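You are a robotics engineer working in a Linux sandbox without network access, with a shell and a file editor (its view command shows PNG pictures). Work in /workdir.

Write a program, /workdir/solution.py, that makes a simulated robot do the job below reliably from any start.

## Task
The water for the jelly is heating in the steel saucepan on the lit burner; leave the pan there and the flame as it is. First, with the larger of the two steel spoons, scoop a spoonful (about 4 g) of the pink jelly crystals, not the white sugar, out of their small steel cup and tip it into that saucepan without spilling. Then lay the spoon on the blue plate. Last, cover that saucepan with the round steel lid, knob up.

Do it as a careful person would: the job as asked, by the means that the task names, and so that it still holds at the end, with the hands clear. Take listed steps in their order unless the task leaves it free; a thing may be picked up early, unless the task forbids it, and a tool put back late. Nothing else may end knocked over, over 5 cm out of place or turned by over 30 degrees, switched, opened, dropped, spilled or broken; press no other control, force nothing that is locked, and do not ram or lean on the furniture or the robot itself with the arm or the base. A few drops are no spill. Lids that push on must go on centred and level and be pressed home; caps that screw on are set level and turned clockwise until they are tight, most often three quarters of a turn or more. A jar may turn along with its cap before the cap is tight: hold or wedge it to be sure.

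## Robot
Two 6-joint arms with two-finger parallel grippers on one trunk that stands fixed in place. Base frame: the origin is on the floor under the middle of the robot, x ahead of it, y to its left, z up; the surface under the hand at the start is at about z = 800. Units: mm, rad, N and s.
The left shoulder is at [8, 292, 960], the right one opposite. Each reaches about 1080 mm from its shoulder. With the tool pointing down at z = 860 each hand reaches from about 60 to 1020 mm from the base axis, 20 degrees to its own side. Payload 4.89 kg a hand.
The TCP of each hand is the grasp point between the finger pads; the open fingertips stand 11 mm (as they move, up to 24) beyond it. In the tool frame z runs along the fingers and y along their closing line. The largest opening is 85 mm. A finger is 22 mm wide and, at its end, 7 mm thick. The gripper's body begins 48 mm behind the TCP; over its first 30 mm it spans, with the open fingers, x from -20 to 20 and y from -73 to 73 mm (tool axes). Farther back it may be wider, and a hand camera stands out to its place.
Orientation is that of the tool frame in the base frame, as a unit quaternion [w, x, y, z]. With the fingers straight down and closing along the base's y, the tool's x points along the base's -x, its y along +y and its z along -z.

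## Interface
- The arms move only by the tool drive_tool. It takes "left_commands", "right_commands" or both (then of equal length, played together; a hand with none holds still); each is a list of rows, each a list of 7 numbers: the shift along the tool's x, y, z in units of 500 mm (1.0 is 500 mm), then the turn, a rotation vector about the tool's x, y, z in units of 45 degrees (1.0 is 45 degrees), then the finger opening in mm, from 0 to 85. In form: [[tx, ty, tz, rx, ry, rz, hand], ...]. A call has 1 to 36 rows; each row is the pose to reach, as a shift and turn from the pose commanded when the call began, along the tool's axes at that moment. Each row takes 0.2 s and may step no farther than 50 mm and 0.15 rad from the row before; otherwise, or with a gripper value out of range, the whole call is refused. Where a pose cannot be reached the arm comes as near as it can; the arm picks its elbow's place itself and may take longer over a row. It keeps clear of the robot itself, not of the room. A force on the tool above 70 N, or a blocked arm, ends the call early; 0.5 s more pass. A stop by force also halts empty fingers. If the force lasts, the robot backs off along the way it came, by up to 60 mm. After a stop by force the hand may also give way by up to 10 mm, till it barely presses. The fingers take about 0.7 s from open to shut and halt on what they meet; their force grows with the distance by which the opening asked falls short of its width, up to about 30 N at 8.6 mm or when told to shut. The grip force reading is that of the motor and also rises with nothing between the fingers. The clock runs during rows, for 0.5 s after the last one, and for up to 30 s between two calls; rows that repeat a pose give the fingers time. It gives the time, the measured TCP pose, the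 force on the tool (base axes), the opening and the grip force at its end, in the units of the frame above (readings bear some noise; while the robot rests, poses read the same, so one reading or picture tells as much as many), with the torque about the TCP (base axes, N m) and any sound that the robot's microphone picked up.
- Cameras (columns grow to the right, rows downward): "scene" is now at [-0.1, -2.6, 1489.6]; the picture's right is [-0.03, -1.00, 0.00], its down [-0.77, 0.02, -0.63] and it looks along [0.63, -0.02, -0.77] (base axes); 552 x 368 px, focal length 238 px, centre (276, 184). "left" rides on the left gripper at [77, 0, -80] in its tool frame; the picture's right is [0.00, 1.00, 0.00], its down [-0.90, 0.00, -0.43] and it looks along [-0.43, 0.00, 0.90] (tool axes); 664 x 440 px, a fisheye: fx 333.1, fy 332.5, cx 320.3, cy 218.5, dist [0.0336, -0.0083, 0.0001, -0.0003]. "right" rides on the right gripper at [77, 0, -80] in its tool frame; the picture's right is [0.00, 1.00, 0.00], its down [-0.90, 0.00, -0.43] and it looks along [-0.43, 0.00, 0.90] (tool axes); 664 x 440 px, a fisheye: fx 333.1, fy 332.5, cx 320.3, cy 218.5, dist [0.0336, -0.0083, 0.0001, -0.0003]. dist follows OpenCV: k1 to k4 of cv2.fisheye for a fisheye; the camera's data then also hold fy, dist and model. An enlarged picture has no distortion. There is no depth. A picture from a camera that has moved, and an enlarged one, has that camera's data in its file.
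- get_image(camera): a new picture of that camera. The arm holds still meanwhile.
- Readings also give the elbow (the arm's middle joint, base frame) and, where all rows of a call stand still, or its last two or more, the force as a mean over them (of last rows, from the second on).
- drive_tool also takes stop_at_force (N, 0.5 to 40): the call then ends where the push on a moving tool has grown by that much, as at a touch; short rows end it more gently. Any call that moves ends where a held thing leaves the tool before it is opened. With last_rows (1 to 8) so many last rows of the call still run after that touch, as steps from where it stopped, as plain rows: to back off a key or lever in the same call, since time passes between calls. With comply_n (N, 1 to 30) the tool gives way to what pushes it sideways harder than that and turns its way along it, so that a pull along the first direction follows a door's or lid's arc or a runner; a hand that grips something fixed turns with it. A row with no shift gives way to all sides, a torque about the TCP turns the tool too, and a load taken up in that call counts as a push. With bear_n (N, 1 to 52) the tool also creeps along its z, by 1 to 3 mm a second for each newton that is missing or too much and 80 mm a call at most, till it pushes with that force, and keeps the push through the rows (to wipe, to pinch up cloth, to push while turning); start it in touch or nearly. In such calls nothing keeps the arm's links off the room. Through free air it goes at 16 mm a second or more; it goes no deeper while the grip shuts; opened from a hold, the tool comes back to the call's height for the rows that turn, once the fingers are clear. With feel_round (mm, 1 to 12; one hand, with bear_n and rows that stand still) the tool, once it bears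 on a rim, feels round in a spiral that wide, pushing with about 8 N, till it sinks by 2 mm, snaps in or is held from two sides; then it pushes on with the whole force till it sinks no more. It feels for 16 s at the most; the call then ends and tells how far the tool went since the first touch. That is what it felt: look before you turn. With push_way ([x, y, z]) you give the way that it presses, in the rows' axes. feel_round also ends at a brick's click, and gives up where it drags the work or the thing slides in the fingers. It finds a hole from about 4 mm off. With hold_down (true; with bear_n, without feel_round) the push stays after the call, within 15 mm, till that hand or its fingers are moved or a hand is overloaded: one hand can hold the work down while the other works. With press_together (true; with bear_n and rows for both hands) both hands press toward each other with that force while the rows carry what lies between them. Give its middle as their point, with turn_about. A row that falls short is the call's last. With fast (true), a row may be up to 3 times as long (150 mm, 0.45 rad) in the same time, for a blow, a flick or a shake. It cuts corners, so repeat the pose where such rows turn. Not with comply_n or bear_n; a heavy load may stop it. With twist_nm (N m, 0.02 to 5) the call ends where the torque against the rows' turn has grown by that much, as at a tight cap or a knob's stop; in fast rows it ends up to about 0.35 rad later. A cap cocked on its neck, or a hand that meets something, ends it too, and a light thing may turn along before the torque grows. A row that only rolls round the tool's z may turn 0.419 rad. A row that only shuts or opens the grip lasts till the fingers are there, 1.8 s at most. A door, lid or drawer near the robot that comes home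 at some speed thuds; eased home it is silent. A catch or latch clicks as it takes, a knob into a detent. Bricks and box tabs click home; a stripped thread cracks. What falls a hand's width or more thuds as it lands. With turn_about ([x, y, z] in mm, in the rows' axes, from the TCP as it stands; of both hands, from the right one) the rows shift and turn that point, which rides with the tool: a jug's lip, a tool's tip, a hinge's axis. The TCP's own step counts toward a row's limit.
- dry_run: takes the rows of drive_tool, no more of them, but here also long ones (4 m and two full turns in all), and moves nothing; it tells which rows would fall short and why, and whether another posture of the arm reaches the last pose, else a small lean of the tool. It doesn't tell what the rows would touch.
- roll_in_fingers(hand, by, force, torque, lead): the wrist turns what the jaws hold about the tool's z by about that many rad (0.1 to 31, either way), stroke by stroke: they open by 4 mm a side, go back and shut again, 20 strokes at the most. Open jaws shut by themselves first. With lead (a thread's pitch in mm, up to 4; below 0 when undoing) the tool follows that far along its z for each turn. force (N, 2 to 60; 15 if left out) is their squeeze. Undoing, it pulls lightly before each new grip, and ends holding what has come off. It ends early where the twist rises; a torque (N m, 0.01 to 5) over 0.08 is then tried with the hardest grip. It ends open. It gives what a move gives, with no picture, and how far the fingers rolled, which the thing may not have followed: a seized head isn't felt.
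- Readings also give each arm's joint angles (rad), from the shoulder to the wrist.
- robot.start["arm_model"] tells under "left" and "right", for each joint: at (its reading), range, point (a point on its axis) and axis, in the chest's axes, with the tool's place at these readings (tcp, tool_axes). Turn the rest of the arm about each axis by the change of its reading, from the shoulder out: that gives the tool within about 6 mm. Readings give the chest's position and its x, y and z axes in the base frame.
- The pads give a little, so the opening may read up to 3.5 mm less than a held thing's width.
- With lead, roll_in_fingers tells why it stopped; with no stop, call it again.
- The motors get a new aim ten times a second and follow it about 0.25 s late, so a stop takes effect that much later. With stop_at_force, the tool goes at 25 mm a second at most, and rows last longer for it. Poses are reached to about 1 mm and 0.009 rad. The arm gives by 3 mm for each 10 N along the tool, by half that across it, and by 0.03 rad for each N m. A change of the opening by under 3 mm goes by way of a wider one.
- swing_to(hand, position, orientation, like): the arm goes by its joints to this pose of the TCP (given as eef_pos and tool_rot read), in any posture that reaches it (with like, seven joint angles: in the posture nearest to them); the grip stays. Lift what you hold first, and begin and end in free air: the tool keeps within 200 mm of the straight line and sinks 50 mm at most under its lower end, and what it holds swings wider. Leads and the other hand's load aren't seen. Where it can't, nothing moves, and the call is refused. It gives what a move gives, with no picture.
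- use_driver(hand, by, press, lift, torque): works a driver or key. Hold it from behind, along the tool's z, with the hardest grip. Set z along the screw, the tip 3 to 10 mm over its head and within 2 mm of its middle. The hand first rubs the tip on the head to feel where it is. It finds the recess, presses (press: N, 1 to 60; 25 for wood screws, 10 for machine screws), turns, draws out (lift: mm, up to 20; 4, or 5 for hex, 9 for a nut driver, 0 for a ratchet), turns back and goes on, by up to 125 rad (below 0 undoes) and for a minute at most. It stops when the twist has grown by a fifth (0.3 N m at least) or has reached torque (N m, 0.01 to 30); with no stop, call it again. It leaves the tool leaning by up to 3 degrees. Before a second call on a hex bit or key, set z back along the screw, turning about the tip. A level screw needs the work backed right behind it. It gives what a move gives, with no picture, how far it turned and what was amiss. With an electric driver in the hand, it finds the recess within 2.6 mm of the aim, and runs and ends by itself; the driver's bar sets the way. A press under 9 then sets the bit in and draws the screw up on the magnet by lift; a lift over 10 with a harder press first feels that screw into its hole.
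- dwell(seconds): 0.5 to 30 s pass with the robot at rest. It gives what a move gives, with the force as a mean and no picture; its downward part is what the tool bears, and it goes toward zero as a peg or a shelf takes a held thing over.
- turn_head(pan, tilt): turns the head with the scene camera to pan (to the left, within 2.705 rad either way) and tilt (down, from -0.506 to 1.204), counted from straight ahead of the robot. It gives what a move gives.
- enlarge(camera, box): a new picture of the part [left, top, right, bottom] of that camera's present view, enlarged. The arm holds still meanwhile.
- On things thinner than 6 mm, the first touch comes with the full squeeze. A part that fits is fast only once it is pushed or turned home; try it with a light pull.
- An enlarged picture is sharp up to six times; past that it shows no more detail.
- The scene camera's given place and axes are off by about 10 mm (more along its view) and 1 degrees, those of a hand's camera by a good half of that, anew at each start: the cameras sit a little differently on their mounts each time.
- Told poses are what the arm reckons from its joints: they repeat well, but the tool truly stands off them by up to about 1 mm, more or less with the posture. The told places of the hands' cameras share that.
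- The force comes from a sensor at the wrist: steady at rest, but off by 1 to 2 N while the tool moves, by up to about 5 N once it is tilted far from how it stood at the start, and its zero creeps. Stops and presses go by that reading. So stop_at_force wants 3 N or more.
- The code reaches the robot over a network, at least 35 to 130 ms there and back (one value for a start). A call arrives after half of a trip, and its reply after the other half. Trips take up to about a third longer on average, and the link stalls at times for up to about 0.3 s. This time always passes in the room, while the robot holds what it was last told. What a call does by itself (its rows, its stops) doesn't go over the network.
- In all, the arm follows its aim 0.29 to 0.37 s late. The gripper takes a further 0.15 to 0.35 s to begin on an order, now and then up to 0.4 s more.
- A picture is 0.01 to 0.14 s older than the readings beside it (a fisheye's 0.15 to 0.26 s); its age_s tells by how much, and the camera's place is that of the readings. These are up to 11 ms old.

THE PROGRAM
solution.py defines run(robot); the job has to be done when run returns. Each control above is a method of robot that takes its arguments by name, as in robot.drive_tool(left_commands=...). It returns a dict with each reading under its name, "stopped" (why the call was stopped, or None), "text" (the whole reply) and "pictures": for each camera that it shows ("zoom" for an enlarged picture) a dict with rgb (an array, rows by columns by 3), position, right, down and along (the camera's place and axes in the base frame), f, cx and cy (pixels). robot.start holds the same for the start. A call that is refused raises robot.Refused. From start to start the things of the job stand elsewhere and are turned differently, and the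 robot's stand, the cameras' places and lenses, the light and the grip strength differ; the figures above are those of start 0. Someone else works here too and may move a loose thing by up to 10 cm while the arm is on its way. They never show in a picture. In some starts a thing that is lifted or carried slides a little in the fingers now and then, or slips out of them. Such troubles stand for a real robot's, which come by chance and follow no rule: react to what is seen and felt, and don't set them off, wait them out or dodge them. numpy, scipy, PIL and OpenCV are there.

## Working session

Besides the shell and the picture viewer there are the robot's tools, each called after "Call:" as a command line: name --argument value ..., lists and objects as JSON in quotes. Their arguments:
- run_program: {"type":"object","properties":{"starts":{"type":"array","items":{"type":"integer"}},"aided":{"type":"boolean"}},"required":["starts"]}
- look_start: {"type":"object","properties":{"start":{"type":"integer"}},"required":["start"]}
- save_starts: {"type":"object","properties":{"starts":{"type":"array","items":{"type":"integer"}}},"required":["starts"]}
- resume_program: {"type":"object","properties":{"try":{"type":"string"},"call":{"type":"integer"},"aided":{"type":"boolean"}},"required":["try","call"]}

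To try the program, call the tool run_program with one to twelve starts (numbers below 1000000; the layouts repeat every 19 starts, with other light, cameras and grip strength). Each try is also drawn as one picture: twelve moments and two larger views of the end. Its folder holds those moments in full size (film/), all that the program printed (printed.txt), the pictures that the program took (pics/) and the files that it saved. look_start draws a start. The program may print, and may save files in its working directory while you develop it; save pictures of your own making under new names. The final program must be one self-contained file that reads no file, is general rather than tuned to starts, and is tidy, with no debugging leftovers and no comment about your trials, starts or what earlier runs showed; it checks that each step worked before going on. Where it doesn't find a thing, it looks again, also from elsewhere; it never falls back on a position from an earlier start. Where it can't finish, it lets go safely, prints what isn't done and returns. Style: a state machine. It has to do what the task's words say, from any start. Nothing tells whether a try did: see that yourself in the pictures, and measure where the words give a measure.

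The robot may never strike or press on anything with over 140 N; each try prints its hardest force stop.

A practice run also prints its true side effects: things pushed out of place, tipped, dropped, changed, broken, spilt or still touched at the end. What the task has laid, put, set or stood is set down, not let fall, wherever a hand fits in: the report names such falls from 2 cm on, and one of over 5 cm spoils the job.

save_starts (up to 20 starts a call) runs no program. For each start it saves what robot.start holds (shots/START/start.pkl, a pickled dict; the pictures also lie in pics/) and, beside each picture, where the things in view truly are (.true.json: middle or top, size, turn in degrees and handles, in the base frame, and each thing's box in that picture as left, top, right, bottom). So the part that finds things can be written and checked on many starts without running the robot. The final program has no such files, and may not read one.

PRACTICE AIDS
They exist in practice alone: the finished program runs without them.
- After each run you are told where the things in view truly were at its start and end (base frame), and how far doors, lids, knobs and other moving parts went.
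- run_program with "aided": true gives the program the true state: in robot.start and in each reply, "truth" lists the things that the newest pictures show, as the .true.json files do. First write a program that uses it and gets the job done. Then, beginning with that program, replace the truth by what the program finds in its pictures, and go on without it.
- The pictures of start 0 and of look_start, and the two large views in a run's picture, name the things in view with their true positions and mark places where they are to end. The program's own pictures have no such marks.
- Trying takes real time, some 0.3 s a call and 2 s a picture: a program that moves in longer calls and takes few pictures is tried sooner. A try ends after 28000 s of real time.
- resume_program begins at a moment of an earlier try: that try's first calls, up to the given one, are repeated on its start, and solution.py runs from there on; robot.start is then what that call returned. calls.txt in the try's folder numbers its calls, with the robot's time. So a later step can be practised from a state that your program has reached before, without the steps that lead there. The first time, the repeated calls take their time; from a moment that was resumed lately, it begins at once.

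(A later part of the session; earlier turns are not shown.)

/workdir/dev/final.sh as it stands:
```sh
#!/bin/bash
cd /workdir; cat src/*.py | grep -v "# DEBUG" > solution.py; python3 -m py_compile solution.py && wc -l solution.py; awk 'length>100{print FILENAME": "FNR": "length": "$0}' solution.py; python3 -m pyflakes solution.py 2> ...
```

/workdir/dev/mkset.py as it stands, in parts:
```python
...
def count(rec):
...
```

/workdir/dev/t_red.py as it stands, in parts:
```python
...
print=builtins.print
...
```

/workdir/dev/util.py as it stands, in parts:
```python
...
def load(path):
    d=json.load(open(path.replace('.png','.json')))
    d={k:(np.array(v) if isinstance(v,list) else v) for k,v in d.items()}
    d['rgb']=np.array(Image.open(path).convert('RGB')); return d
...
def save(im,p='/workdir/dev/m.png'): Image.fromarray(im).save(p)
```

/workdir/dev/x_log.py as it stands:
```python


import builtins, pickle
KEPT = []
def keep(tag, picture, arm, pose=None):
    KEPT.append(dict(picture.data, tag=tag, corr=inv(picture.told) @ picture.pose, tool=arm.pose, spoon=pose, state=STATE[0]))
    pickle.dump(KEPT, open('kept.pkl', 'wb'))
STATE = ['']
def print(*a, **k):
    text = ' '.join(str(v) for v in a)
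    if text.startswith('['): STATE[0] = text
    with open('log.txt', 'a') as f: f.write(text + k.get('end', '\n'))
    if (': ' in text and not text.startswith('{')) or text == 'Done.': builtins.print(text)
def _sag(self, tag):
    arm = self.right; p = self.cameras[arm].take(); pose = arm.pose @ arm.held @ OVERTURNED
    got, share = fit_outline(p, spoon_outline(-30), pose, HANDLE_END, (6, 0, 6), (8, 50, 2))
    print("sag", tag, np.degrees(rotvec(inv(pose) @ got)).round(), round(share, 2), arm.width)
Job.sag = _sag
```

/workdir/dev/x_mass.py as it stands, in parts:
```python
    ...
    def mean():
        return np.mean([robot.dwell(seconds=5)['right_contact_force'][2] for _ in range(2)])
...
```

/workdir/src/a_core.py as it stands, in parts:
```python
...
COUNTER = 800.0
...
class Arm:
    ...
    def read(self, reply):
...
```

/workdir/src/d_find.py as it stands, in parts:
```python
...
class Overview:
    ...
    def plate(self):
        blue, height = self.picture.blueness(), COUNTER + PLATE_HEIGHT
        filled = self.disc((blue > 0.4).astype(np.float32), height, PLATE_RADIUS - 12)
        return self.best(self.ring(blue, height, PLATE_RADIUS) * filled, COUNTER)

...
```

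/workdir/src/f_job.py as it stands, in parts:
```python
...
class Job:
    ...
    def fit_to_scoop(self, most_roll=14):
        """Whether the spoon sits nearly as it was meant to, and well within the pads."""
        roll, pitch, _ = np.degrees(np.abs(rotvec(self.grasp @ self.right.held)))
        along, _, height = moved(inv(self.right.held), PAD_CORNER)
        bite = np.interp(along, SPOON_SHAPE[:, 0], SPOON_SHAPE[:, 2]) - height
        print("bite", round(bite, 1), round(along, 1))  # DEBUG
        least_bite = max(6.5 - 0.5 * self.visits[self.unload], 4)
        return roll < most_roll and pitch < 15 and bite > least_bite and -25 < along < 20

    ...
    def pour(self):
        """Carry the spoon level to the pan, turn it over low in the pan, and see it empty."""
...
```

```bash
cd /workdir && cp -r src dev/src_v8 && cat dev/t_red.py && cat dev/x_plate.py && python3 - <<'E'
import json,glob
xs=[]
for f in sorted(glob.glob('shots/*/pics/*scene*.true.json')):
    d=json.load(open(f))
    items=d if isinstance(d,list) else d.get('things',d)
    for it in items:
        if 'spoon' in str(it.get('name','')): xs.append((it['name'],it.get('middle')))
import collections
by=collections.defaultdict(list)
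for n,m in xs:
    if m: by[n].append(m)
import numpy as np
for n,m in by.items(): print(n,len(m),np.min(m,0),np.max(m,0))
E
```

```text
import sys,glob,json,numpy as np,builtins,re
sys.path.insert(0,'/workdir')
from solution import *
from PIL import Image
print=builtins.print
from multiprocessing import Pool
def job(f):
    d=json.load(open(f.replace('.png','.json'))); d['rgb']=np.asarray(Image.open(f).convert('RGB'))
    if d['along'][2]>-0.85 or d['position'][2]<1300: return None
    p=Picture(d,np.eye(4)); y=d['position'][1]; out=[]
    for light in (p.lightness(),np.log(p.rgb[...,:2].mean(-1)+12),np.log(p.rgb[...,0]+12)):
        o=Overview(p,(230,y-560),(840,y+560)); o.light=light; s,pose=o.spoon(); out.append((round(s,2),*pose[:2,3].round().astype(int).tolist()))
    return f[5:].replace('pics/',''),out
if __name__=='__main__':
    F=sorted(glob.glob('runs/035*/pics/1[278]*_right.png'))+[sorted(glob.glob(d+'/pics/00[1-4]_right.png'))[0] for d in sorted(glob.glob('runs/033*')+glob.glob('runs/027*'))]+[sorted(glob.glob(d+'/pics/00[1-7]_left.png'))[0] for d in sorted(glob.glob('runs/033*'))]
    with Pool(2) as P:
        for r in P.map(job,F):
            if r: print(*r)


class Proxy:
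    def __init__(self, robot, start):
        self._r, self.start = robot, start
    def __getattr__(self, k):
        return getattr(self._r, k)


def run(robot):
    job = Job(Proxy(robot, pickle.load(open('/workdir/shots/121/start.pkl', 'rb'))))
    for arm in (job.right, job.left):
        arm.read(robot.start)
    job.todo = [LAY]
    job.work()
```

```bash
cd /workdir && ls shots | head -50 | tr '\n' ' '; f=$(ls shots/0/pics/*scene*.true.json); head -c 1800 $f
```

```text
0 1 10 11 112 12 121 13 14 15 16 17 18 2 3 4 5 6 7 8 9 {"time_s": 0.0, "things": [{"name": "steel spoon", "centre": [485.0, -45.0, 809.0], "size": [189.0, 39.0, 18.0], "yaw": 3.0, "tilt": 0, "foot_top_z": [800.0, 818.0], "handles": [[459.0, -46.0, 808.0]], "box": [278, 182, 289, 228]}, {"name": "steel cup of jelly crystals", "centre": [496.0, 60.0, 821.0], "size": [82.0, 82.0, 43.0], "yaw": 147.0, "tilt": 0, "foot_top_z": [800.0, 843.0], "box": [242, 187, 267, 210]}, {"name": "steel saucepan", "centre": [797.0, 6.0, 970.0], "size": [286.0, 147.0, 115.0], "yaw": 175.0, "tilt": 0, "foot_top_z": [912.0, 1027.0], "handles": [[716.0, 7.0, 1006.0]], "box": [251, 89, 289, 126]}, {"name": "side plate", "centre": [467.0, -272.0, 810.0], "size": [200.0, 197.0, 20.0], "yaw": -16.0, "tilt": 0, "foot_top_z": [800.0, 820.0], "box": [322, 182, 381, 230]}, {"name": "saucepan lid", "centre": [493.0, 371.0, 816.0], "size": [156.0, 156.0, 33.0], "yaw": -9.0, "tilt": 0, "foot_top_z": [800.0, 833.0], "handles": [[493.0, 371.0, 827.0]], "box": [144, 188, 191, 225]}]}
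```

```bash
cd /workdir && python3 - <<'E'
import json,glob,collections,numpy as np
by=collections.defaultdict(list)
for f in sorted(glob.glob('shots/*/pics/*scene*.true.json')):
    for it in json.load(open(f))['things']: by[it['name']].append(it['centre'])
for n,m in by.items(): print(n,len(m),np.min(m,0),np.max(m,0))
E
python3 - <<'E'
p='/workdir/src/d_find.py'
s=open(p).read()
old='''        """Every part of the large spoon must be lighter than what lies on both sides of it."""
        layer, inside = self.layer(self.light, COUNTER + 10)
'''
new='''        """Every part of the large spoon must be lighter than what lies on both sides of it.

        Blue light is left out, so that this also holds on the plate.
        """
        layer, inside = self.layer(np.log(self.picture.rgb[..., :2].mean(-1) + 12), COUNTER + 10)
        inside &= self.grid[..., 0] < STOVE_FRONT + 100
'''
assert old in s
print(s.count(old))
E
```

```text
steel spoon 21 [ 391. -149.  809.] [636.  41. 809.]
steel cup of jelly crystals 21 [399.  36. 821.] [649. 285. 821.]
steel saucepan 21 [747. -44. 970.] [847.  56. 970.]
side plate 21 [ 405. -375.  810.] [ 619. -133.  810.]
saucepan lid 21 [420. 241. 816.] [565. 570. 816.]
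right burner knob 9 [ 629. -402.  856.] [ 679. -302.  856.]
left burner knob 11 [629. -47. 856.] [679.  53. 856.]
pan support 1 [ 806. -351.  901.] [ 806. -351.  901.]
burner head 1 [ 806. -351.  884.] [ 806. -351.  884.]
gas stove 1 [ 805. -188.  845.] [ 805. -188.  845.]
blue measuring spoon 1 [ 520. -476.  808.] [ 520. -476.  808.]
round cake mould 1 [745. 365. 829.] [745. 365. 829.]
banana slice 1 [696. 568. 818.] [696. 568. 818.]
1
```

```bash
cd /workdir && python3 - <<'E'
p='/workdir/src/d_find.py'
s=open(p).read()
old='''        """Every part of the large spoon must be lighter than what lies on both sides of it."""
        layer, inside = self.layer(self.light, COUNTER + 10)
'''
new='''        """Every part of the large spoon must be lighter than what lies on both sides of it.

        Blue is left out, so that this holds on the plate too.  The map's far end is the stove.
        """
        layer, inside = self.layer(np.log(self.picture.rgb[..., :2].mean(-1) + 12), COUNTER + 10)
        inside &= self.grid[..., 0] < self.grid[..., 0].max() - 90
'''
assert old in s
open(p,'w').write(s.replace(old,new))
E
dev/build.sh dev/x_log.py dev/x_plate.py
```

```text
1670 solution.py
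```

Call:
resume_program --try "033_start121" --call 97 --aided true

```text
start 121: the program ran to its end; ended at 361 s after 61 calls; force stops 0; side effects: spoon was dropped, not set down; picture: runs/036_start121/film.png
truly, at the start (base frame, mm): steel spoon middle [523.0, 26.0, 809.0], turned 159.0 degrees; steel cup of jelly crystals middle [466.0, 154.0, 821.0], turned -177.0 degrees; steel saucepan middle [797.0, 56.0, 970.0], turned 175.0 degrees; side plate middle [544.0, -244.0, 810.0], turned 174.0 degrees; saucepan lid middle [565.0, 309.0, 816.0], turned -91.0 degrees; right burner knob middle [679.0, -302.0, 856.0], turned to 0.0 degrees (shut 0.0, open 140.0)
truly, at the end (base frame, mm): steel spoon middle [545.0, -244.0, 822.0], turned 110.0 degrees; steel cup of jelly crystals middle [466.0, 154.0, 821.0], turned -177.0 degrees; steel saucepan middle [797.0, 56.0, 970.0], turned 175.0 degrees; side plate middle [544.0, -244.0, 810.0], turned 174.0 degrees; saucepan lid middle [565.0, 309.0, 816.0], turned -91.0 degrees
truly, parts that move: right burner knob turns from 0 (shut) to 140 (open) degrees: 0 at the start, 0 to 0 on the way, 0 at the end; left burner knob turns from 0 (shut) to 140 (open) degrees: 90 at the start, 90 to 90 on the way, 90 at the end
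take_spoon: what was held has slipped out
Done.
```

```bash
cd /workdir && tail -25 runs/033_start121/log.txt | cut -c1-260; echo; sed -n 70,100p runs/033_start121/calls.txt | cut -c1-200; echo; cat runs/036_start121/log.txt | cut -c1-260; cat runs/036_start121/printed.txt | tail -5
```

```text
in hand [-8.3  0.2 -5.3] [ 2. 11. -1.] 0.82 6.4
bite 6.6 9.5
[shed] [weigh] in hand [-6.8  0.2 -5. ] [ 3. 11. -1.] 0.83 6.4
spoonful 3.46 0.6 49.4
bite 6.9 8.0
[pour] measure pan 0.83 [865.6  50.4 991.5] [0.2 0.4 0. ] 0.29
in hand [-7.4  0.2 -5.2] [ 2. 11. -1.] 0.78 6.4
spoonful 3.26 0.6 49.4
in hand [-10.1   0.3  -6.8] [-0. 13. -1.] 0.85 6.4
spoonful 0.0 0.6 49.4
[lay_spoon] lay_spoon: what was held has slipped out
[recover] [survey] {'cup': (0.75, array([462., 158.])), 'plate': (0.61, array([ 546., -248.])), 'lid': (0.85, array([562., 314.])), 'spoon': (0.57, array([ 548., -228.]))}
[resume] [check_spoon] measure plate 0.96 [ 544.  -245.1  819.5] [-2.   2.9  0. ] 0.29
lying roll -14.0 0.83 0.95 spoon [ 546.3 -230.9  813.1] 116.7 0.95 over False 0.95 0.88
[resume] [calibrate_left] view 1.0 view 1.0 view 1.0 view 1.0 calibrated [565.1 308.3 804.7] [-4.2  2.3  7.1] 0.35
measure pan 1.0 [864.6  50.8 991.5] [-1.   0.3  0. ] 0.36
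[take_lid] measure lid 0.78 [564.  308.4 804.7] [-1.1  0.2  0. ] 0.05
gripped -90.0 30.4 [ 0.2 -1.9  2.1]
lid in hand [-0.4 -0.8  0. ] [ 0.  -0.4 -0. ] 0.99 30.4
[cover] cover 1.9179145625892884 -59.99999999999999
lid in hand [ 0.  -1.1 -0.4] [0.4 0.  0. ] 0.98 30.4
lid in hand [-0.4 -1.5 -1.2] [ 0.4 -0.4 -0. ] 0.95 30.4
set down [ 0. -0. 10.] [ 2.6 -2.5  2.7]
[check_lid] seated [ 0.  0. -2.] [-0.9 -0.6  0. ] 0.85
[resume] Done.

70 155.1 s drive_tool
71 160.1 s drive_tool
72 160.2 s enlarge
73 162.9 s drive_tool
74 166.7 s drive_tool
75 171.8 s drive_tool
76 171.9 s enlarge
77 175.8 s drive_tool
78 175.9 s enlarge
79 176.1 s enlarge
80 183.8 s drive_tool
81 186.0 s drive_tool
82 190.9 s drive_tool
83 191.0 s enlarge
84 198.4 s drive_tool
85 198.5 s enlarge
86 198.6 s enlarge
87 204.8 s drive_tool
88 205.9 s dwell
89 210.4 s drive_tool
90 210.6 s enlarge
91 215.5 s drive_tool
92 216.6 s dwell
93 218.2 s drive_tool
94 221.6 s drive_tool
95 221.7 s get_image
96 229.1 s drive_tool
97 229.2 s get_image
98 236.4 s drive_tool
99 238.6 s drive_tool
100 238.7 s get_image

[survey] {'cup': (0.73, array([464., 158.])), 'plate': (0.59, array([ 542., -242.])), 'lid': (0.8, array([560., 316.])), 'spoon': (0.75, array([ 544., -226.]))}
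[find_pan] pan 0.72 [860.   52.  991.5]
[resume] [calibrate_right] view 1.0 view 1.0 view 1.0 view 1.0 calibrated [466.  152.6 841.5] [-1.3  2.   2.9] 0.25
measure pan 1.0 [865.4  50.1 991.5] [ 5.4 -1.9  0. ] 0.37
[take_spoon] lying roll -12.0 0.86 0.97 spoon [ 546.4 -232.2  813.3] 117.4 0.97 over False 0.97 0.87
lying roll -10.0 0.8 0.84 spoon [ 541.4 -230.   813.1] 114.7 0.8 over False 0.8 0.76
aside -4.39
lying roll -6.0 0.76 0.82 spoon [ 542.  -228.9  813.1] 115.5 0.76 over False 0.76 0.7
aside 1.63
reached [ 0.01 -0.15  0.5 ]
gripped 40.0 True 6.9 [0.2 1.1 0.9]
take_spoon: what was held has slipped out
[recover] [survey] {'cup': (0.73, array([464., 158.])), 'plate': (0.6, array([ 544., -246.])), 'lid': (0.85, array([558., 306.])), 'spoon': (0.71, array([ 546., -238.]))}
[resume] [take_spoon] lying roll -16.0 0.87 0.99 spoon [ 543.9 -235.7  812.9] 112.7 0.99 over False 0.99 0.95
lying roll -14.0 0.75 0.92 spoon [ 543.1 -232.6  812.7] 112.2 0.92 over False 0.92 0.69
aside -0.01
lying roll -16.0 0.75 0.81 spoon [ 544.1 -234.6  812.8] 112.9 0.81 over False 0.81 0.74
aside 0.03
reached [-0.19 -0.36  0.15]
gripped 40.0 True 7.1 [0.  1.3 0.6]
in hand [-1.2  0.1  1.1] [-3. -3. -0.] 0.87 7.1
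[resume] [lay_spoon] measure plate 0.53 [ 544.7 -243.5  819.5] [0.7 2.5 0. ] 0.23
in hand [-1.2  0.   1.1] [-3. -3. -0.] 0.91 7.1
set down [ 0.7 -0.1  9.7] [0.8 1.8 1.1]
[check_spoon] measure plate 1.0 [ 543.8 -245.3  819.5] [-0.9 -1.8  0. ] 0.5
lying roll 2.0 0.99 1.0 spoon [ 544.6 -245.4  813.1] 110.7 0.99 over False 0.99 0.77
[resume] Done.
take_spoon: what was held has slipped out
Done.
```

View /workdir/runs/036_start121/film.png

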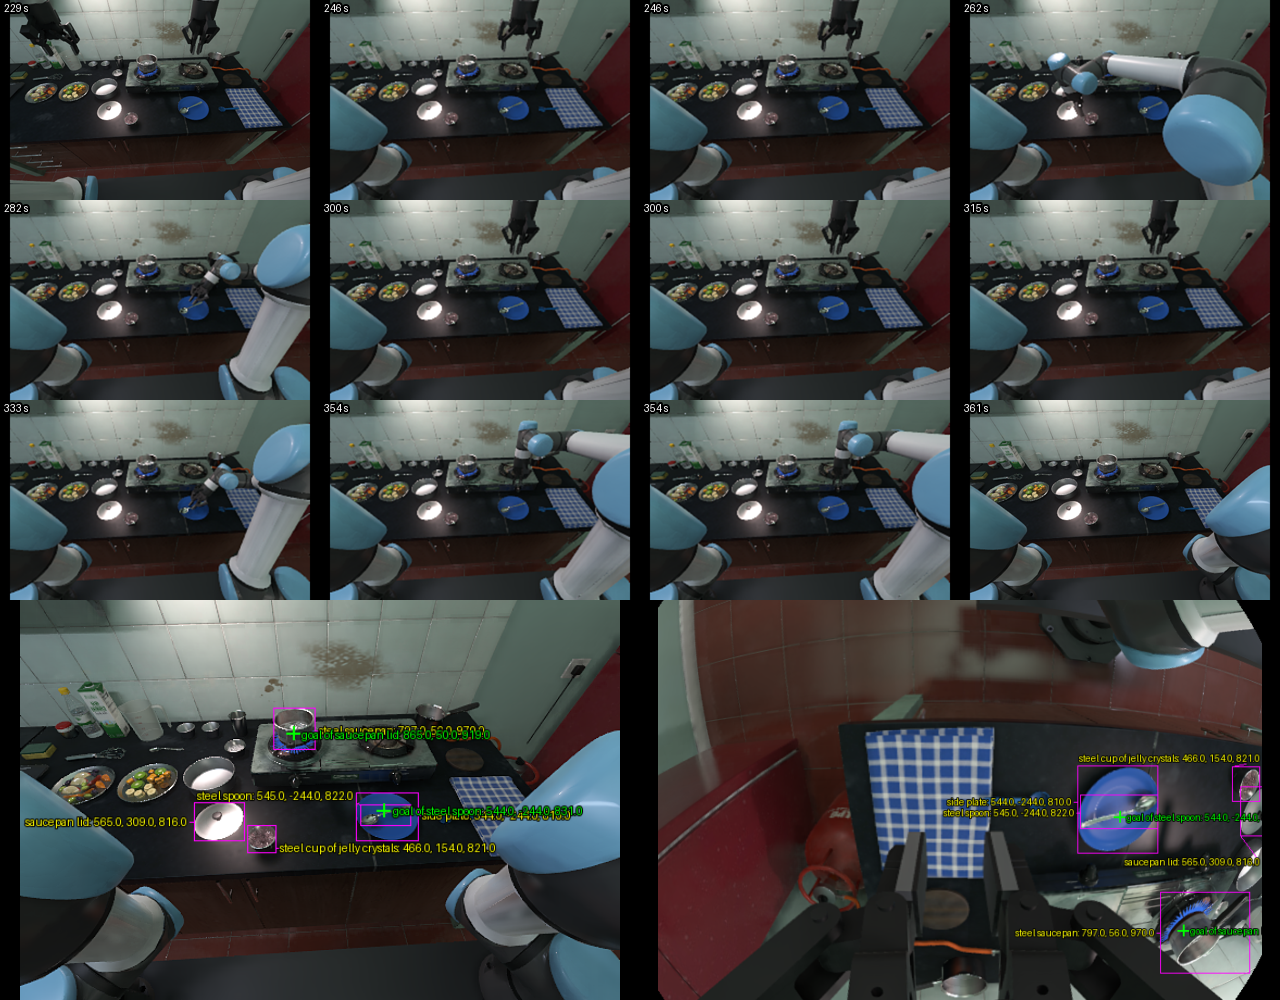

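```bash
cd /workdir && for d in runs/025* runs/027* runs/033*; do python3 - "$d" <<'E'
import sys,re
t=open(sys.argv[1]+'/log.txt').read()
ev=[]
for m in re.finditer(r'\[([a-z_]+)\]|(?<!lid )in hand \[([^\]]*)\] \[([^\]]*)\]|(slipped out)',t):
    if m.group(1): st=m.group(1)
    elif m.group(4): ev.append((st[:4],'OUT'))
    else:
        v=[float(x) for x in m.group(2).split()]; ev.append((st[:4],v[2]))
zs=[e[1] for e in ev if e[1]!='OUT']
if min(zs)<-2.5 or any(e[1]=='OUT' for e in ev): print(sys.argv[1][5:],' '.join(f'{a}:{b}' for a,b in ev))
E
done
```

```text
025_start102 take:-0.6 take:0.0 go_t:-3.2 scoo:-2.0 weig:-1.7 pour:-3.8 pour:-4.0 lay_:-2.5
025_start103 take:1.1 go_t:-0.0 scoo:-0.9 weig:-0.1 pour:-2.7 pour:-5.6 lay_:-5.0 cove:OUT
025_start105 take:1.5 go_t:-0.0 scoo:-0.9 weig:-2.1 weig:-2.3 scoo:-2.6 weig:-2.0 pour:-2.3 pour:-3.2 lay_:-2.6
025_start106 take:0.6 take:-0.3 go_t:-1.2 scoo:-0.6 weig:-2.4 pour:-3.4 pour:-3.0 lay_:-3.3 take:OUT
025_start97 take:2.4 go_t:0.2 scoo:-0.1 weig:-0.0 scoo:1.2 weig:0.8 pour:-0.5 pour:-2.6 lay_:-0.5
025_start99 take:OUT take:0.9 go_t:-2.3 scoo:-2.0 weig:1.2 pour:0.4 pour:-1.9 lay_:-1.8 take:OUT
027_start111 take:2.6 take:0.9 go_t:0.3 scoo:0.3 weig:1.2 pour:-2.2 pour:-1.9 lay_:-0.8 take:OUT
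027_start112 take:4.9 take:2.1 go_t:OUT take:-7.0 rela:OUT
027_start115 take:OUT take:0.9 go_t:1.2 scoo:2.0 weig:1.2 scoo:1.3 weig:-0.4 scoo:0.1 weig:0.8 weig:-0.1 pour:2.1 pour:1.8 lay_:2.3
027_start117 take:1.2 go_t:-0.9 scoo:-0.3 weig:-1.2 pour:-3.6 pour:-3.7 lay_:-3.2
027_start118 take:OUT take:-0.6 go_t:0.3 scoo:-0.5 weig:-0.8 pour:-1.1 pour:-1.1 lay_:-1.1 take:OUT
027_start119 take:3.8 take:OUT take:-0.0 go_t:-0.6 scoo:-0.6 weig:-1.5 pour:-1.2 pour:-2.2 lay_:-3.1
033_start121 take:1.8 take:-0.0 go_t:-3.7 scoo:-3.3 weig:-3.2 weig:-4.5 scoo:-5.3 weig:-5.0 pour:-5.2 pour:-6.8 lay_:OUT
033_start125 take:1.5 take:-0.3 go_t:OUT take:OUT take:0.9 go_t:-0.6 scoo:-2.7 weig:-2.8 weig:-4.2 scoo:-2.8 weig:-3.3 weig:-4.0 pour:-6.3 pour:-6.6 lay_:-6.3
033_start127 take:0.6 go_t:1.0 scoo:1.2 weig:-1.8 pour:-1.2 pour:-0.6 lay_:-3.6
033_start128 take:0.9 go_t:OUT take:1.5 take:0.6 go_t:0.9 scoo:0.0 weig:-1.4 pour:-2.4 pour:-2.0 lay_:-0.8
033_start129 take:1.2 take:1.1 go_t:OUT take:0.3 go_t:-3.0 scoo:-2.0 weig:-4.1 pour:-2.8 pour:-2.6 lay_:-2.9
033_start132 take:1.5 go_t:-0.0 scoo:0.9 weig:0.5 pour:0.5 pour:-0.7 lay_:0.6 take:OUT
```

```bash
cd /workdir && for d in runs/02[3-9]* runs/03[0-3]*; do [ -f $d/log.txt ] && python3 - "$d" <<'E'
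import sys,re
t=open(sys.argv[1]+'/log.txt').read()
b=re.findall(r'bite ([-\d.]+) ([-\d.]+)',t)
if b: print(sys.argv[1][5:],' '.join(x[0] for x in b),'UNLOAD'*t.count('[unload]'), 'DONE' if 'Done.' in t else 'notdone')
E
done; grep -l "\[unload\]" runs/*/log.txt
```

```text
024_start84 13.3 12.6 12.0 9.6 9.2  DONE
024_start90 13.0 12.8 12.8 10.7  DONE
024_start91 14.1 12.9 13.1 13.5  DONE
024_start92 14.5 11.8 12.3 12.1 13.1  DONE
024_start93 12.8 12.5 11.0 10.0  DONE
024_start94 12.4 11.9 12.9 12.2  DONE
024_start96 12.1 10.7 11.0 9.4 11.1  DONE
025_start100 11.9 11.0 11.1 15.0 12.5 13.7  DONE
025_start102 12.2 8.9 10.2 10.3  DONE
025_start103 13.0 11.9 11.4 12.0  DONE
025_start104 14.1 12.2 12.5 12.8 12.5  DONE
025_start105 13.4 11.7 10.9 9.5 9.2 9.2 9.6  DONE
025_start106 11.7 11.0 11.7 9.7  DONE
025_start107 15.5 12.9 12.8 13.9 13.7  DONE
025_start108 14.2 13.1 12.8 14.7 14.5  DONE
025_start95 13.2 13.8 12.9 13.7  DONE
025_start97 14.5 12.7 12.4 12.4 13.5 12.9  DONE
025_start98 11.9 10.6 11.1 11.2  DONE
025_start99 13.1 9.9 10.3 13.3  DONE
026_start1 15.0 13.6 13.4 14.4 13.6 12.7 12.5 12.4 UNLOAD notdone
026_start10 15.3 13.7 13.7 15.4 12.5 12.5 12.6 12.0 10.6 8.5 UNLOAD notdone
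026_start14 14.1 13.5 13.6 12.0 12.8 13.8 14.5 UNLOAD notdone
026_start2 13.8 12.1 12.3 12.1 12.8 12.7 13.2 12.6 12.5 13.1 UNLOAD notdone
027_start109 13.1 13.0 14.0 13.7  DONE
027_start110 13.8 12.4 11.2 11.5 12.8  DONE
027_start111 14.9 12.9 12.0 12.3 12.8  DONE
027_start112 16.9 14.4  notdone
027_start113 13.9 11.8 13.3 11.9  DONE
027_start114 16.4 13.4 12.0 12.4 10.4 11.9 11.3 12.5 11.6 12.4 10.9  DONE
027_start115 12.9 13.2 14.0 13.3 13.4 11.7 12.3 13.0 12.0  DONE
027_start116 12.3 11.8 12.6 12.4  DONE
027_start117 13.2 11.2 11.9 11.1  DONE
027_start118 11.5 12.3 11.5 11.1  DONE
027_start119 15.7 12.2 11.5 11.9 10.8  DONE
027_start120 13.5 13.6 13.6 15.2 13.8  DONE
029_start112 13.5  notdone
031_start112 13.9  notdone
033_start121 12.0 8.6 8.8 9.0 7.4 6.6 6.9  DONE
033_start122 13.1 13.2 12.3 11.5 11.0 13.5 12.7 12.2  DONE
033_start123 14.1 12.1 13.1 12.5 12.0  DONE
033_start124 14.1 13.8 11.0 11.3 13.0 13.2 12.9  DONE
033_start125 11.8 14.7 12.9 10.6 10.2 8.2 9.6 9.0 8.4  DONE
033_start126 12.9 13.1 13.0 13.1 13.3 12.2  DONE
033_start127 14.9 14.7 14.6 11.1  DONE
033_start128 12.8 13.3 12.6 13.0 12.1 10.5  DONE
033_start129 13.6 11.2 12.5 9.4 10.3 7.9  DONE
033_start130 12.6 11.0 12.1 10.8  DONE
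033_start131 12.4 12.7 13.2 12.8 13.0 12.5  DONE
033_start132 13.5 11.9 13.0 12.6  DONE
runs/026_start1/log.txt
runs/026_start10/log.txt
runs/026_start14/log.txt
runs/026_start2/log.txt
```

```bash
cd /workdir && sed -i 's/least_bite = max(6.5 - 0.5 \* self.visits\[self.unload\], 4)/least_bite = max(7.5 - 0.7 * self.visits[self.unload], 4)/' src/f_job.py && grep -n least_bite src/f_job.py && dev/final.sh && python3 dev/lint.py; grep -n "DEBUG\|pickle\|open(\|keep(" solution.py; grep -n "print(" solution.py; cd dev && timeout 550 python3 t_all.py 0 12 2>&1 | tail -15
```

```text
443:        least_bite = max(7.5 - 0.7 * self.visits[self.unload], 4)
444:        return roll < most_roll and pitch < 15 and bite > least_bite and -25 < along < 20
1607 solution.py
966:                print(f"{state.__name__}: {trouble}")
971:        print("Not done: " + "; ".join(self.todo) if self.todo else "Done.")
12 12
```

Call:
run_program --starts '[133,134,135,136,137,138,139,140,141,142,143,144]'

```text
start 133: the program ran to its end; ended at 228 s after 100 calls; force stops 0; side effects: none; picture: runs/037_start133/film.png
truly, at the start (base frame, mm): steel spoon middle [485.0, -45.0, 809.0], turned 3.0 degrees; steel cup of jelly crystals middle [496.0, 60.0, 821.0], turned 147.0 degrees; steel saucepan middle [797.0, 6.0, 970.0], turned 175.0 degrees; side plate middle [467.0, -272.0, 810.0], turned -16.0 degrees; saucepan lid middle [493.0, 371.0, 816.0], turned -9.0 degrees; right burner knob middle [679.0, -352.0, 856.0], turned to 0.0 degrees (shut 0.0, open 140.0); left burner knob middle [679.0, 3.0, 856.0], turned to 90.0 degrees (shut 0.0, open 140.0)
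truly, at the end (base frame, mm): steel spoon middle [466.0, -273.0, 822.0], turned 130.0 degrees; steel cup of jelly crystals middle [496.0, 60.0, 821.0], turned 147.0 degrees; steel saucepan middle [797.0, 6.0, 970.0], turned 175.0 degrees; side plate middle [467.0, -272.0, 810.0], turned -16.0 degrees; saucepan lid middle [864.0, 2.0, 1006.0], turned 51.0 degrees
truly, parts that move: right burner knob turns from 0 (shut) to 140 (open) degrees: 0 at the start, 0 to 0 on the way, 0 at the end; left burner knob turns from 0 (shut) to 140 (open) degrees: 90 at the start, 90 to 90 on the way, 90 at the end; right crockery cupboard door turns from 0 (shut) to 108 (open) degrees: 0 at the start, 0 to 0 on the way, 0 at the end
Done.

start 134: the program ran to its end; ended at 416 s after 178 calls; force stops 0; side effects: none; picture: runs/037_start134/film.png
truly, at the start (base frame, mm): steel spoon middle [601.0, -66.0, 809.0], turned 26.0 degrees; steel cup of jelly crystals middle [649.0, 79.0, 821.0], turned 169.0 degrees; steel saucepan middle [847.0, 6.0, 970.0], turned 175.0 degrees; side plate middle [575.0, -282.0, 810.0], turned 145.0 degrees; saucepan lid middle [528.0, 299.0, 816.0], turned -44.0 degrees; right burner knob middle [729.0, -352.0, 856.0], turned to 0.0 degrees (shut 0.0, open 140.0); left burner knob middle [729.0, 3.0, 856.0], turned to 90.0 degrees (shut 0.0, open 140.0)
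truly, at the end (base frame, mm): steel spoon middle [572.0, -284.0, 822.0], turned -48.0 degrees; steel cup of jelly crystals middle [649.0, 79.0, 821.0], turned 169.0 degrees; steel saucepan middle [847.0, 6.0, 970.0], turned 175.0 degrees; side plate middle [575.0, -282.0, 810.0], turned 145.0 degrees; saucepan lid middle [914.0, 2.0, 1006.0], turned 4.0 degrees
truly, parts that move: right burner knob turns from 0 (shut) to 140 (open) degrees: 0 at the start, 0 to 0 on the way, 0 at the end; left burner knob turns from 0 (shut) to 140 (open) degrees: 90 at the start, 90 to 90 on the way, 90 at the end; right crockery cupboard door turns from 0 (shut) to 108 (open) degrees: 0 at the start, 0 to 0 on the way, 0 at the end
take_spoon: what was held has slipped out
Done.

start 135: the program ran to its end; ended at 229 s after 106 calls; force stops 0; side effects: none; picture: runs/037_start135/film.png
truly, at the start (base frame, mm): steel spoon middle [440.0, -112.0, 809.0], turned -11.0 degrees; steel cup of jelly crystals middle [515.0, 89.0, 821.0], turned 121.0 degrees; steel saucepan middle [797.0, 6.0, 970.0], turned 175.0 degrees; side plate middle [535.0, -320.0, 810.0], turned 73.0 degrees; saucepan lid middle [504.0, 361.0, 816.0], turned -59.0 degrees; round cake mould middle [745.0, 315.0, 829.0], turned -90.0 degrees; left burner knob middle [679.0, 3.0, 856.0], turned to 90.0 degrees (shut 0.0, open 140.0)
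truly, at the end (base frame, mm): steel spoon middle [536.0, -322.0, 822.0], turned 100.0 degrees; steel cup of jelly crystals middle [515.0, 89.0, 821.0], turned 121.0 degrees; steel saucepan middle [797.0, 6.0, 970.0], turned 175.0 degrees; side plate middle [535.0, -320.0, 810.0], turned 73.0 degrees; saucepan lid middle [865.0, 1.0, 1006.0], turned -9.0 degrees
truly, parts that move: left burner knob turns from 0 (shut) to 140 (open) degrees: 90 at the start, 90 to 90 on the way, 90 at the end; right burner knob turns from 0 (shut) to 140 (open) degrees: 0 at the start, 0 to 0 on the way, 0 at the end; right crockery cupboard door turns from 0 (shut) to 108 (open) degrees: 0 at the start, 0 to 0 on the way, 0 at the end
take_lid: the fingers missed the knob
Done.

start 136: the program ran to its end; ended at 430 s after 170 calls; force stops 0; side effects: none; picture: runs/037_start136/film.png
truly, at the start (base frame, mm): steel spoon middle [491.0, -31.0, 809.0], turned 15.0 degrees; steel cup of jelly crystals middle [466.0, 97.0, 821.0], turned 178.0 degrees; steel saucepan middle [747.0, 6.0, 970.0], turned 175.0 degrees; side plate middle [424.0, -254.0, 810.0], turned -41.0 degrees; saucepan lid middle [465.0, 424.0, 816.0], turned 54.0 degrees; right burner knob middle [629.0, -352.0, 856.0], turned to 0.0 degrees (shut 0.0, open 140.0); left burner knob middle [629.0, 3.0, 856.0], turned to 90.0 degrees (shut 0.0, open 140.0); pan support middle [806.0, -351.0, 901.0], turned -90.0 degrees; gas stove middle [805.0, -188.0, 845.0], turned -90.0 degrees; burner head middle [806.0, -351.0, 884.0], turned -90.0 degrees; drip tray middle [806.0, -351.0, 884.0], turned -90.0 degrees
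truly, at the end (base frame, mm): steel spoon middle [424.0, -255.0, 822.0], turned 140.0 degrees; steel cup of jelly crystals middle [466.0, 97.0, 821.0], turned 178.0 degrees; steel saucepan middle [747.0, 6.0, 970.0], turned 175.0 degrees; side plate middle [424.0, -254.0, 810.0], turned -41.0 degrees; saucepan lid middle [814.0, 1.0, 1006.0], turned -166.0 degrees
truly, parts that move: right burner knob turns from 0 (shut) to 140 (open) degrees: 0 at the start, 0 to 0 on the way, 0 at the end; left burner knob turns from 0 (shut) to 140 (open) degrees: 90 at the start, 90 to 90 on the way, 90 at the end; right crockery cupboard door turns from 0 (shut) to 108 (open) degrees: 0 at the start, 0 to 0 on the way, 0 at the end
Done.

start 137: the program ran to its end; ended at 336 s after 139 calls; force stops 0; side effects: none; picture: runs/037_start137/film.png
truly, at the start (base frame, mm): steel spoon middle [557.0, -11.0, 809.0], turned -32.0 degrees; steel cup of jelly crystals middle [573.0, 217.0, 821.0], turned -103.0 degrees; steel saucepan middle [797.0, 56.0, 970.0], turned 175.0 degrees; side plate middle [499.0, -240.0, 810.0], turned -79.0 degrees; saucepan lid middle [518.0, 388.0, 816.0], turned -108.0 degrees; left burner knob middle [679.0, 53.0, 856.0], turned to 90.0 degrees (shut 0.0, open 140.0)
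truly, at the end (base frame, mm): steel spoon middle [499.0, -240.0, 823.0], turned 131.0 degrees; steel cup of jelly crystals middle [573.0, 217.0, 821.0], turned -103.0 degrees; steel saucepan middle [797.0, 56.0, 970.0], turned 175.0 degrees; side plate middle [499.0, -240.0, 810.0], turned -79.0 degrees; saucepan lid middle [865.0, 52.0, 1006.0], turned -58.0 degrees
truly, parts that move: left burner knob turns from 0 (shut) to 140 (open) degrees: 90 at the start, 90 to 90 on the way, 90 at the end; right burner knob turns from 0 (shut) to 140 (open) degrees: 0 at the start, 0 to 0 on the way, 0 at the end; right crockery cupboard door turns from 0 (shut) to 108 (open) degrees: 0 at the start, 0 to 0 on the way, 0 at the end
take_spoon: the spoon is not where it was
Done.

start 138: the program ran to its end; ended at 385 s after 165 calls; force stops 0; side effects: none; picture: runs/037_start138/film.png
truly, at the start (base frame, mm): steel spoon middle [521.0, -64.0, 809.0], turned 14.0 degrees; steel cup of jelly crystals middle [577.0, 79.0, 821.0], turned 167.0 degrees; steel saucepan middle [797.0, 6.0, 970.0], turned 175.0 degrees; side plate middle [539.0, -314.0, 810.0], turned 18.0 degrees; saucepan lid middle [519.0, 325.0, 816.0], turned -11.0 degrees; right burner knob middle [679.0, -352.0, 856.0], turned to 0.0 degrees (shut 0.0, open 140.0); left burner knob middle [679.0, 3.0, 856.0], turned to 90.0 degrees (shut 0.0, open 140.0)
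truly, at the end (base frame, mm): steel spoon middle [536.0, -315.0, 823.0], turned -68.0 degrees; steel cup of jelly crystals middle [577.0, 79.0, 821.0], turned 167.0 degrees; steel saucepan middle [797.0, 6.0, 970.0], turned 175.0 degrees; side plate middle [539.0, -314.0, 810.0], turned 18.0 degrees; saucepan lid middle [864.0, 1.0, 1006.0], turned 38.0 degrees
truly, parts that move: right burner knob turns from 0 (shut) to 140 (open) degrees: 0 at the start, 0 to 0 on the way, 0 at the end; left burner knob turns from 0 (shut) to 140 (open) degrees: 90 at the start, 90 to 90 on the way, 90 at the end; right crockery cupboard door turns from 0 (shut) to 108 (open) degrees: 0 at the start, 0 to 0 on the way, 0 at the end
take_spoon: what was held has slipped out
cover: what was held has slipped out
Done.

start 139: the program ran to its end; ended at 207 s after 93 calls; force stops 0; side effects: none; picture: runs/037_start139/film.png
truly, at the start (base frame, mm): steel spoon middle [636.0, 19.0, 809.0], turned -3.0 degrees; steel cup of jelly crystals middle [462.0, 103.0, 821.0], turned -129.0 degrees; steel saucepan middle [847.0, 6.0, 970.0], turned 175.0 degrees; side plate middle [619.0, -133.0, 810.0], turned 94.0 degrees; saucepan lid middle [515.0, 364.0, 816.0], turned 91.0 degrees
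truly, at the end (base frame, mm): steel spoon middle [620.0, -134.0, 822.0], turned 80.0 degrees; steel cup of jelly crystals middle [462.0, 103.0, 821.0], turned -130.0 degrees; steel saucepan middle [847.0, 6.0, 970.0], turned 175.0 degrees; side plate middle [619.0, -133.0, 810.0], turned 94.0 degrees; saucepan lid middle [915.0, 2.0, 1006.0], turned 141.0 degrees
truly, parts that move: left burner knob turns from 0 (shut) to 140 (open) degrees: 90 at the start, 90 to 90 on the way, 90 at the end; right burner knob turns from 0 (shut) to 140 (open) degrees: 0 at the start, 0 to 0 on the way, 0 at the end; right crockery cupboard door turns from 0 (shut) to 108 (open) degrees: 0 at the start, 0 to 0 on the way, 0 at the end
Done.

start 140: the program ran to its end; ended at 252 s after 111 calls; force stops 0; side effects: none; picture: runs/037_start140/film.png
truly, at the start (base frame, mm): steel spoon middle [523.0, 26.0, 809.0], turned 159.0 degrees; steel cup of jelly crystals middle [466.0, 154.0, 821.0], turned -177.0 degrees; steel saucepan middle [797.0, 56.0, 970.0], turned 175.0 degrees; side plate middle [544.0, -244.0, 810.0], turned 174.0 degrees; saucepan lid middle [565.0, 309.0, 816.0], turned -91.0 degrees; left burner knob middle [679.0, 53.0, 856.0], turned to 90.0 degrees (shut 0.0, open 140.0)
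truly, at the end (base frame, mm): steel spoon middle [542.0, -245.0, 822.0], turned 99.0 degrees; steel cup of jelly crystals middle [466.0, 154.0, 821.0], turned -177.0 degrees; steel saucepan middle [797.0, 56.0, 970.0], turned 175.0 degrees; side plate middle [544.0, -244.0, 810.0], turned 174.0 degrees; saucepan lid middle [864.0, 52.0, 1006.0], turned 25.0 degrees
truly, parts that move: left burner knob turns from 0 (shut) to 140 (open) degrees: 90 at the start, 90 to 90 on the way, 90 at the end; right burner knob turns from 0 (shut) to 140 (open) degrees: 0 at the start, 0 to 0 on the way, 0 at the end; right crockery cupboard door turns from 0 (shut) to 108 (open) degrees: 0 at the start, 0 to 0 on the way, 0 at the end
take_spoon: what was held has slipped out
Done.

start 141: the program ran to its end; ended at 257 s after 119 calls; force stops 0; side effects: none; picture: runs/037_start141/film.png
truly, at the start (base frame, mm): steel spoon middle [428.0, 12.0, 809.0], turned 79.0 degrees; steel cup of jelly crystals middle [452.0, 285.0, 821.0], turned 143.0 degrees; steel saucepan middle [797.0, 56.0, 970.0], turned 175.0 degrees; side plate middle [549.0, -230.0, 810.0], turned 85.0 degrees; saucepan lid middle [448.0, 552.0, 816.0], turned -70.0 degrees; left burner knob middle [679.0, 53.0, 856.0], turned to 90.0 degrees (shut 0.0, open 140.0)
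truly, at the end (base frame, mm): steel spoon middle [549.0, -231.0, 822.0], turned 100.0 degrees; steel cup of jelly crystals middle [452.0, 285.0, 821.0], turned 143.0 degrees; steel saucepan middle [797.0, 56.0, 970.0], turned 175.0 degrees; side plate middle [549.0, -230.0, 810.0], turned 85.0 degrees; saucepan lid middle [865.0, 52.0, 1006.0], turned -33.0 degrees
truly, parts that move: left burner knob turns from 0 (shut) to 140 (open) degrees: 90 at the start, 90 to 90 on the way, 90 at the end; right burner knob turns from 0 (shut) to 140 (open) degrees: 0 at the start, 0 to 0 on the way, 0 at the end; right crockery cupboard door turns from 0 (shut) to 108 (open) degrees: 0 at the start, 0 to 0 on the way, 0 at the end
take_lid: left arm: the fingers are empty
Done.

start 142: the program ran to its end; ended at 286 s after 130 calls; force stops 0; side effects: none; picture: runs/037_start142/film.png
truly, at the start (base frame, mm): steel spoon middle [391.0, -94.0, 809.0], turned 5.0 degrees; steel cup of jelly crystals middle [512.0, 36.0, 821.0], turned 162.0 degrees; steel saucepan middle [747.0, -44.0, 970.0], turned 175.0 degrees; side plate middle [405.0, -250.0, 810.0], turned -4.0 degrees; saucepan lid middle [425.0, 241.0, 816.0], turned -127.0 degrees; right burner knob middle [629.0, -402.0, 856.0], turned to 0.0 degrees (shut 0.0, open 140.0); left burner knob middle [629.0, -47.0, 856.0], turned to 90.0 degrees (shut 0.0, open 140.0); gas stove middle [805.0, -238.0, 845.0], turned -90.0 degrees; pan support middle [807.0, -401.0, 901.0], turned -90.0 degrees; burner head middle [807.0, -401.0, 884.0], turned -90.0 degrees; drip tray middle [807.0, -401.0, 884.0], turned -90.0 degrees
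truly, at the end (base frame, mm): steel spoon middle [407.0, -251.0, 822.0], turned -131.0 degrees; steel cup of jelly crystals middle [512.0, 36.0, 821.0], turned 162.0 degrees; steel saucepan middle [747.0, -44.0, 970.0], turned 175.0 degrees; side plate middle [405.0, -250.0, 810.0], turned -4.0 degrees; saucepan lid middle [814.0, -48.0, 1006.0], turned 32.0 degrees
truly, parts that move: right burner knob turns from 0 (shut) to 140 (open) degrees: 0 at the start, 0 to 0 on the way, 0 at the end; left burner knob turns from 0 (shut) to 140 (open) degrees: 90 at the start, 90 to 90 on the way, 90 at the end; right crockery cupboard door turns from 0 (shut) to 108 (open) degrees: 0 at the start, 0 to 0 on the way, 0 at the end
lay_spoon: what was held has slipped out
Done.

start 143: the program ran to its end; ended at 298 s after 128 calls; force stops 0; side effects: none; picture: runs/037_start143/film.png
truly, at the start (base frame, mm): steel spoon middle [518.0, -132.0, 809.0], turned -16.0 degrees; steel cup of jelly crystals middle [438.0, 93.0, 821.0], turned 96.0 degrees; steel saucepan middle [747.0, -44.0, 970.0], turned 175.0 degrees; side plate middle [446.0, -329.0, 810.0], turned -122.0 degrees; saucepan lid middle [474.0, 298.0, 816.0], turned 39.0 degrees; right burner knob middle [629.0, -402.0, 856.0], turned to 0.0 degrees (shut 0.0, open 140.0); left burner knob middle [629.0, -47.0, 856.0], turned to 90.0 degrees (shut 0.0, open 140.0)
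truly, at the end (base frame, mm): steel spoon middle [445.0, -331.0, 822.0], turned 139.0 degrees; steel cup of jelly crystals middle [438.0, 93.0, 821.0], turned 96.0 degrees; steel saucepan middle [747.0, -44.0, 970.0], turned 175.0 degrees; side plate middle [446.0, -329.0, 810.0], turned -122.0 degrees; saucepan lid middle [815.0, -48.0, 1006.0], turned -171.0 degrees
truly, parts that move: right burner knob turns from 0 (shut) to 140 (open) degrees: 0 at the start, 0 to 0 on the way, 0 at the end; left burner knob turns from 0 (shut) to 140 (open) degrees: 90 at the start, 90 to 90 on the way, 90 at the end; right crockery cupboard door turns from 0 (shut) to 108 (open) degrees: 0 at the start, 0 to 0 on the way, 0 at the end
take_spoon: the spoon is not where it was
Done.

start 144: the program ran to its end; ended at 220 s after 107 calls; force stops 0; side effects: none; picture: runs/037_start144/film.png
truly, at the start (base frame, mm): steel spoon middle [449.0, 41.0, 809.0], turned 173.0 degrees; steel cup of jelly crystals middle [399.0, 165.0, 821.0], turned -55.0 degrees; steel saucepan middle [747.0, 56.0, 970.0], turned 175.0 degrees; side plate middle [462.0, -169.0, 810.0], turned -76.0 degrees; saucepan lid middle [446.0, 372.0, 816.0], turned 107.0 degrees; left burner knob middle [629.0, 53.0, 856.0], turned to 90.0 degrees (shut 0.0, open 140.0); round cake mould middle [695.0, 365.0, 829.0], turned -90.0 degrees
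truly, at the end (base frame, mm): steel spoon middle [462.0, -170.0, 822.0], turned 130.0 degrees; steel cup of jelly crystals middle [399.0, 165.0, 821.0], turned -55.0 degrees; steel saucepan middle [747.0, 56.0, 970.0], turned 175.0 degrees; side plate middle [462.0, -169.0, 810.0], turned -76.0 degrees; saucepan lid middle [814.0, 51.0, 1006.0], turned 177.0 degrees
truly, parts that move: left burner knob turns from 0 (shut) to 140 (open) degrees: 90 at the start, 90 to 90 on the way, 90 at the end; right burner knob turns from 0 (shut) to 140 (open) degrees: 0 at the start, 0 to 0 on the way, 0 at the end; right crockery cupboard door turns from 0 (shut) to 108 (open) degrees: 0 at the start, 0 to 0 on the way, 0 at the end
Done.
```

```bash
cd /workdir && ls runs/037_start133/pics | tr '\n' ' ' | head -c 1500; echo; cat runs/037_start133/pics/$(ls runs/037_start133/pics | grep zoom | grep json | head -1) | head -c 600; echo; cat dev/v_pour.py
```

```text
000_left.json 000_left.png 000_right.json 000_right.png 000_scene.json 000_scene.png 002_right.json 002_right.png 005_left.json 005_left.png 009_right.json 009_right.png 013_zoom.json 013_zoom.png 015_zoom.json 015_zoom.png 019_zoom.json 019_zoom.png 022_zoom.json 022_zoom.png 023_zoom.json 023_zoom.png 025_zoom.json 025_zoom.png 028_zoom.json 028_zoom.png 032_zoom.json 032_zoom.png 036_zoom.json 036_zoom.png 041_zoom.json 041_zoom.png 047_zoom.json 047_zoom.png 048_zoom.json 048_zoom.png 050_zoom.json 050_zoom.png 051_zoom.json 051_zoom.png 057_zoom.json 057_zoom.png 059_zoom.json 059_zoom.png 060_zoom.json 060_zoom.png 066_zoom.json 066_zoom.png 069_zoom.json 069_zoom.png 070_zoom.json 070_zoom.png 075_zoom.json 075_zoom.png 078_zoom.json 078_zoom.png 079_zoom.json 079_zoom.png 086_zoom.json 086_zoom.png 087_zoom.json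 087_zoom.png 091_zoom.json 091_zoom.png 093_zoom.json 093_zoom.png 097_zoom.json 097_zoom.png 099_zoom.json 099_zoom.png 100_zoom.json 100_zoom.png 103_zoom.json 103_zoom.png 105_zoom.json 105_zoom.png 111_left.json 111_left.png 113_left.json 113_left.png 116_left.json 116_left.png 123_zoom.json 123_zoom.png 
{"position": [404.4, 25.8, 1226.7], "right": [-0.4973, 0.8676, -0.0006], "down": [0.7495, 0.4298, 0.5035], "along": [0.4372, 0.2499, -0.864], "f": 1626.0, "cx": 333.6, "cy": 793.9, "age_s": 0.222}
import sys,glob,pickle,numpy as np,cv2
from PIL import Image
rows=[]
for d in sorted(glob.glob(f'/workdir/runs/{sys.argv[1]}*')):
    K=[k for k in pickle.load(open(d+'/kept.pkl','rb'))]
    B=[k for k in K if k['tag']=='bowl'][-3:-1]
    ims=[cv2.resize(np.asarray(k['rgb']),(280,280),interpolation=cv2.INTER_AREA) for k in B]
    im=np.hstack(ims).copy(); cv2.putText(im,d.split('start')[-1],(4,18),0,0.6,(255,255,0),2); rows.append(im)
while len(rows)%3: rows.append(0*rows[0])
Image.fromarray(np.vstack([np.hstack(rows[i:i+3]) for i in range(0,len(rows),3)])).save('/tmp/pour.png')
```

```bash
cd /workdir && cat > dev/v_pour2.py <<'E'
import sys,glob,json,numpy as np,cv2
from PIL import Image
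rows=[]
for d in sorted(glob.glob(f'/workdir/runs/{sys.argv[1]}*')):
    F=sorted(glob.glob(d+'/pics/*_zoom.json')); J=[json.load(open(f)) for f in F]
    N=[int(f.split('/')[-1][:3]) for f in F]; P=np.array([j['position'] for j in J])
    hit=[i for i in range(1,len(F)-1) if N[i]==N[i-1]+1 and P[i,2]>1100 and P[i,0]>600 and np.linalg.norm(P[i+1]-P[i])<40 and np.linalg.norm(P[i-1]-P[i])<2]
    if not hit: print(d,'none'); continue
    i=hit[-1]
    ims=[cv2.resize(np.asarray(Image.open(F[k].replace('.json','.png')).convert('RGB')),(280,280),interpolation=cv2.INTER_AREA) for k in (i,i+1)]
    im=np.hstack(ims).copy(); cv2.putText(im,d.split('start')[-1],(4,18),0,0.6,(255,255,0),2); rows.append(im)
while len(rows)%3: rows.append(0*rows[0])
Image.fromarray(np.vstack([np.hstack(rows[i:i+3]) for i in range(0,len(rows),3)])).save('/tmp/pour.png')
E
python3 dev/v_pour2.py 037
cat > dev/v_ends.py <<'E'
import sys,glob,numpy as np,cv2
from PIL import Image
rows=[]
for d in sorted(glob.glob(f'/workdir/runs/{sys.argv[1]}*')):
    f=sorted(glob.glob(d+'/film/*'))
    f=[x for x in f if x.endswith('png') or x.endswith('jpg')]
    im=np.asarray(Image.open(f[-1]).convert('RGB')); h,w=im.shape[:2]
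    im=cv2.resize(im[int(.25*h):int(.7*h),int(.25*w):int(.75*w)],(440,264),interpolation=cv2.INTER_CUBIC).copy(); cv2.putText(im,d.split('start')[-1],(4,18),0,0.6,(255,255,0),2); rows.append(im)
while len(rows)%3: rows.append(0*rows[0])
Image.fromarray(np.vstack([np.hstack(rows[i:i+3]) for i in range(0,len(rows),3)])).save('/tmp/ends.png')
E
ls runs/037_start133/film; python3 dev/v_ends.py 037
```

```text
00_0s.png
01_17s.png
02_39s.png
03_54s.png
04_68s.png
05_95s.png
06_114s.png
07_136s.png
08_154s.png
09_175s.png
10_207s.png
11_228s.png
```

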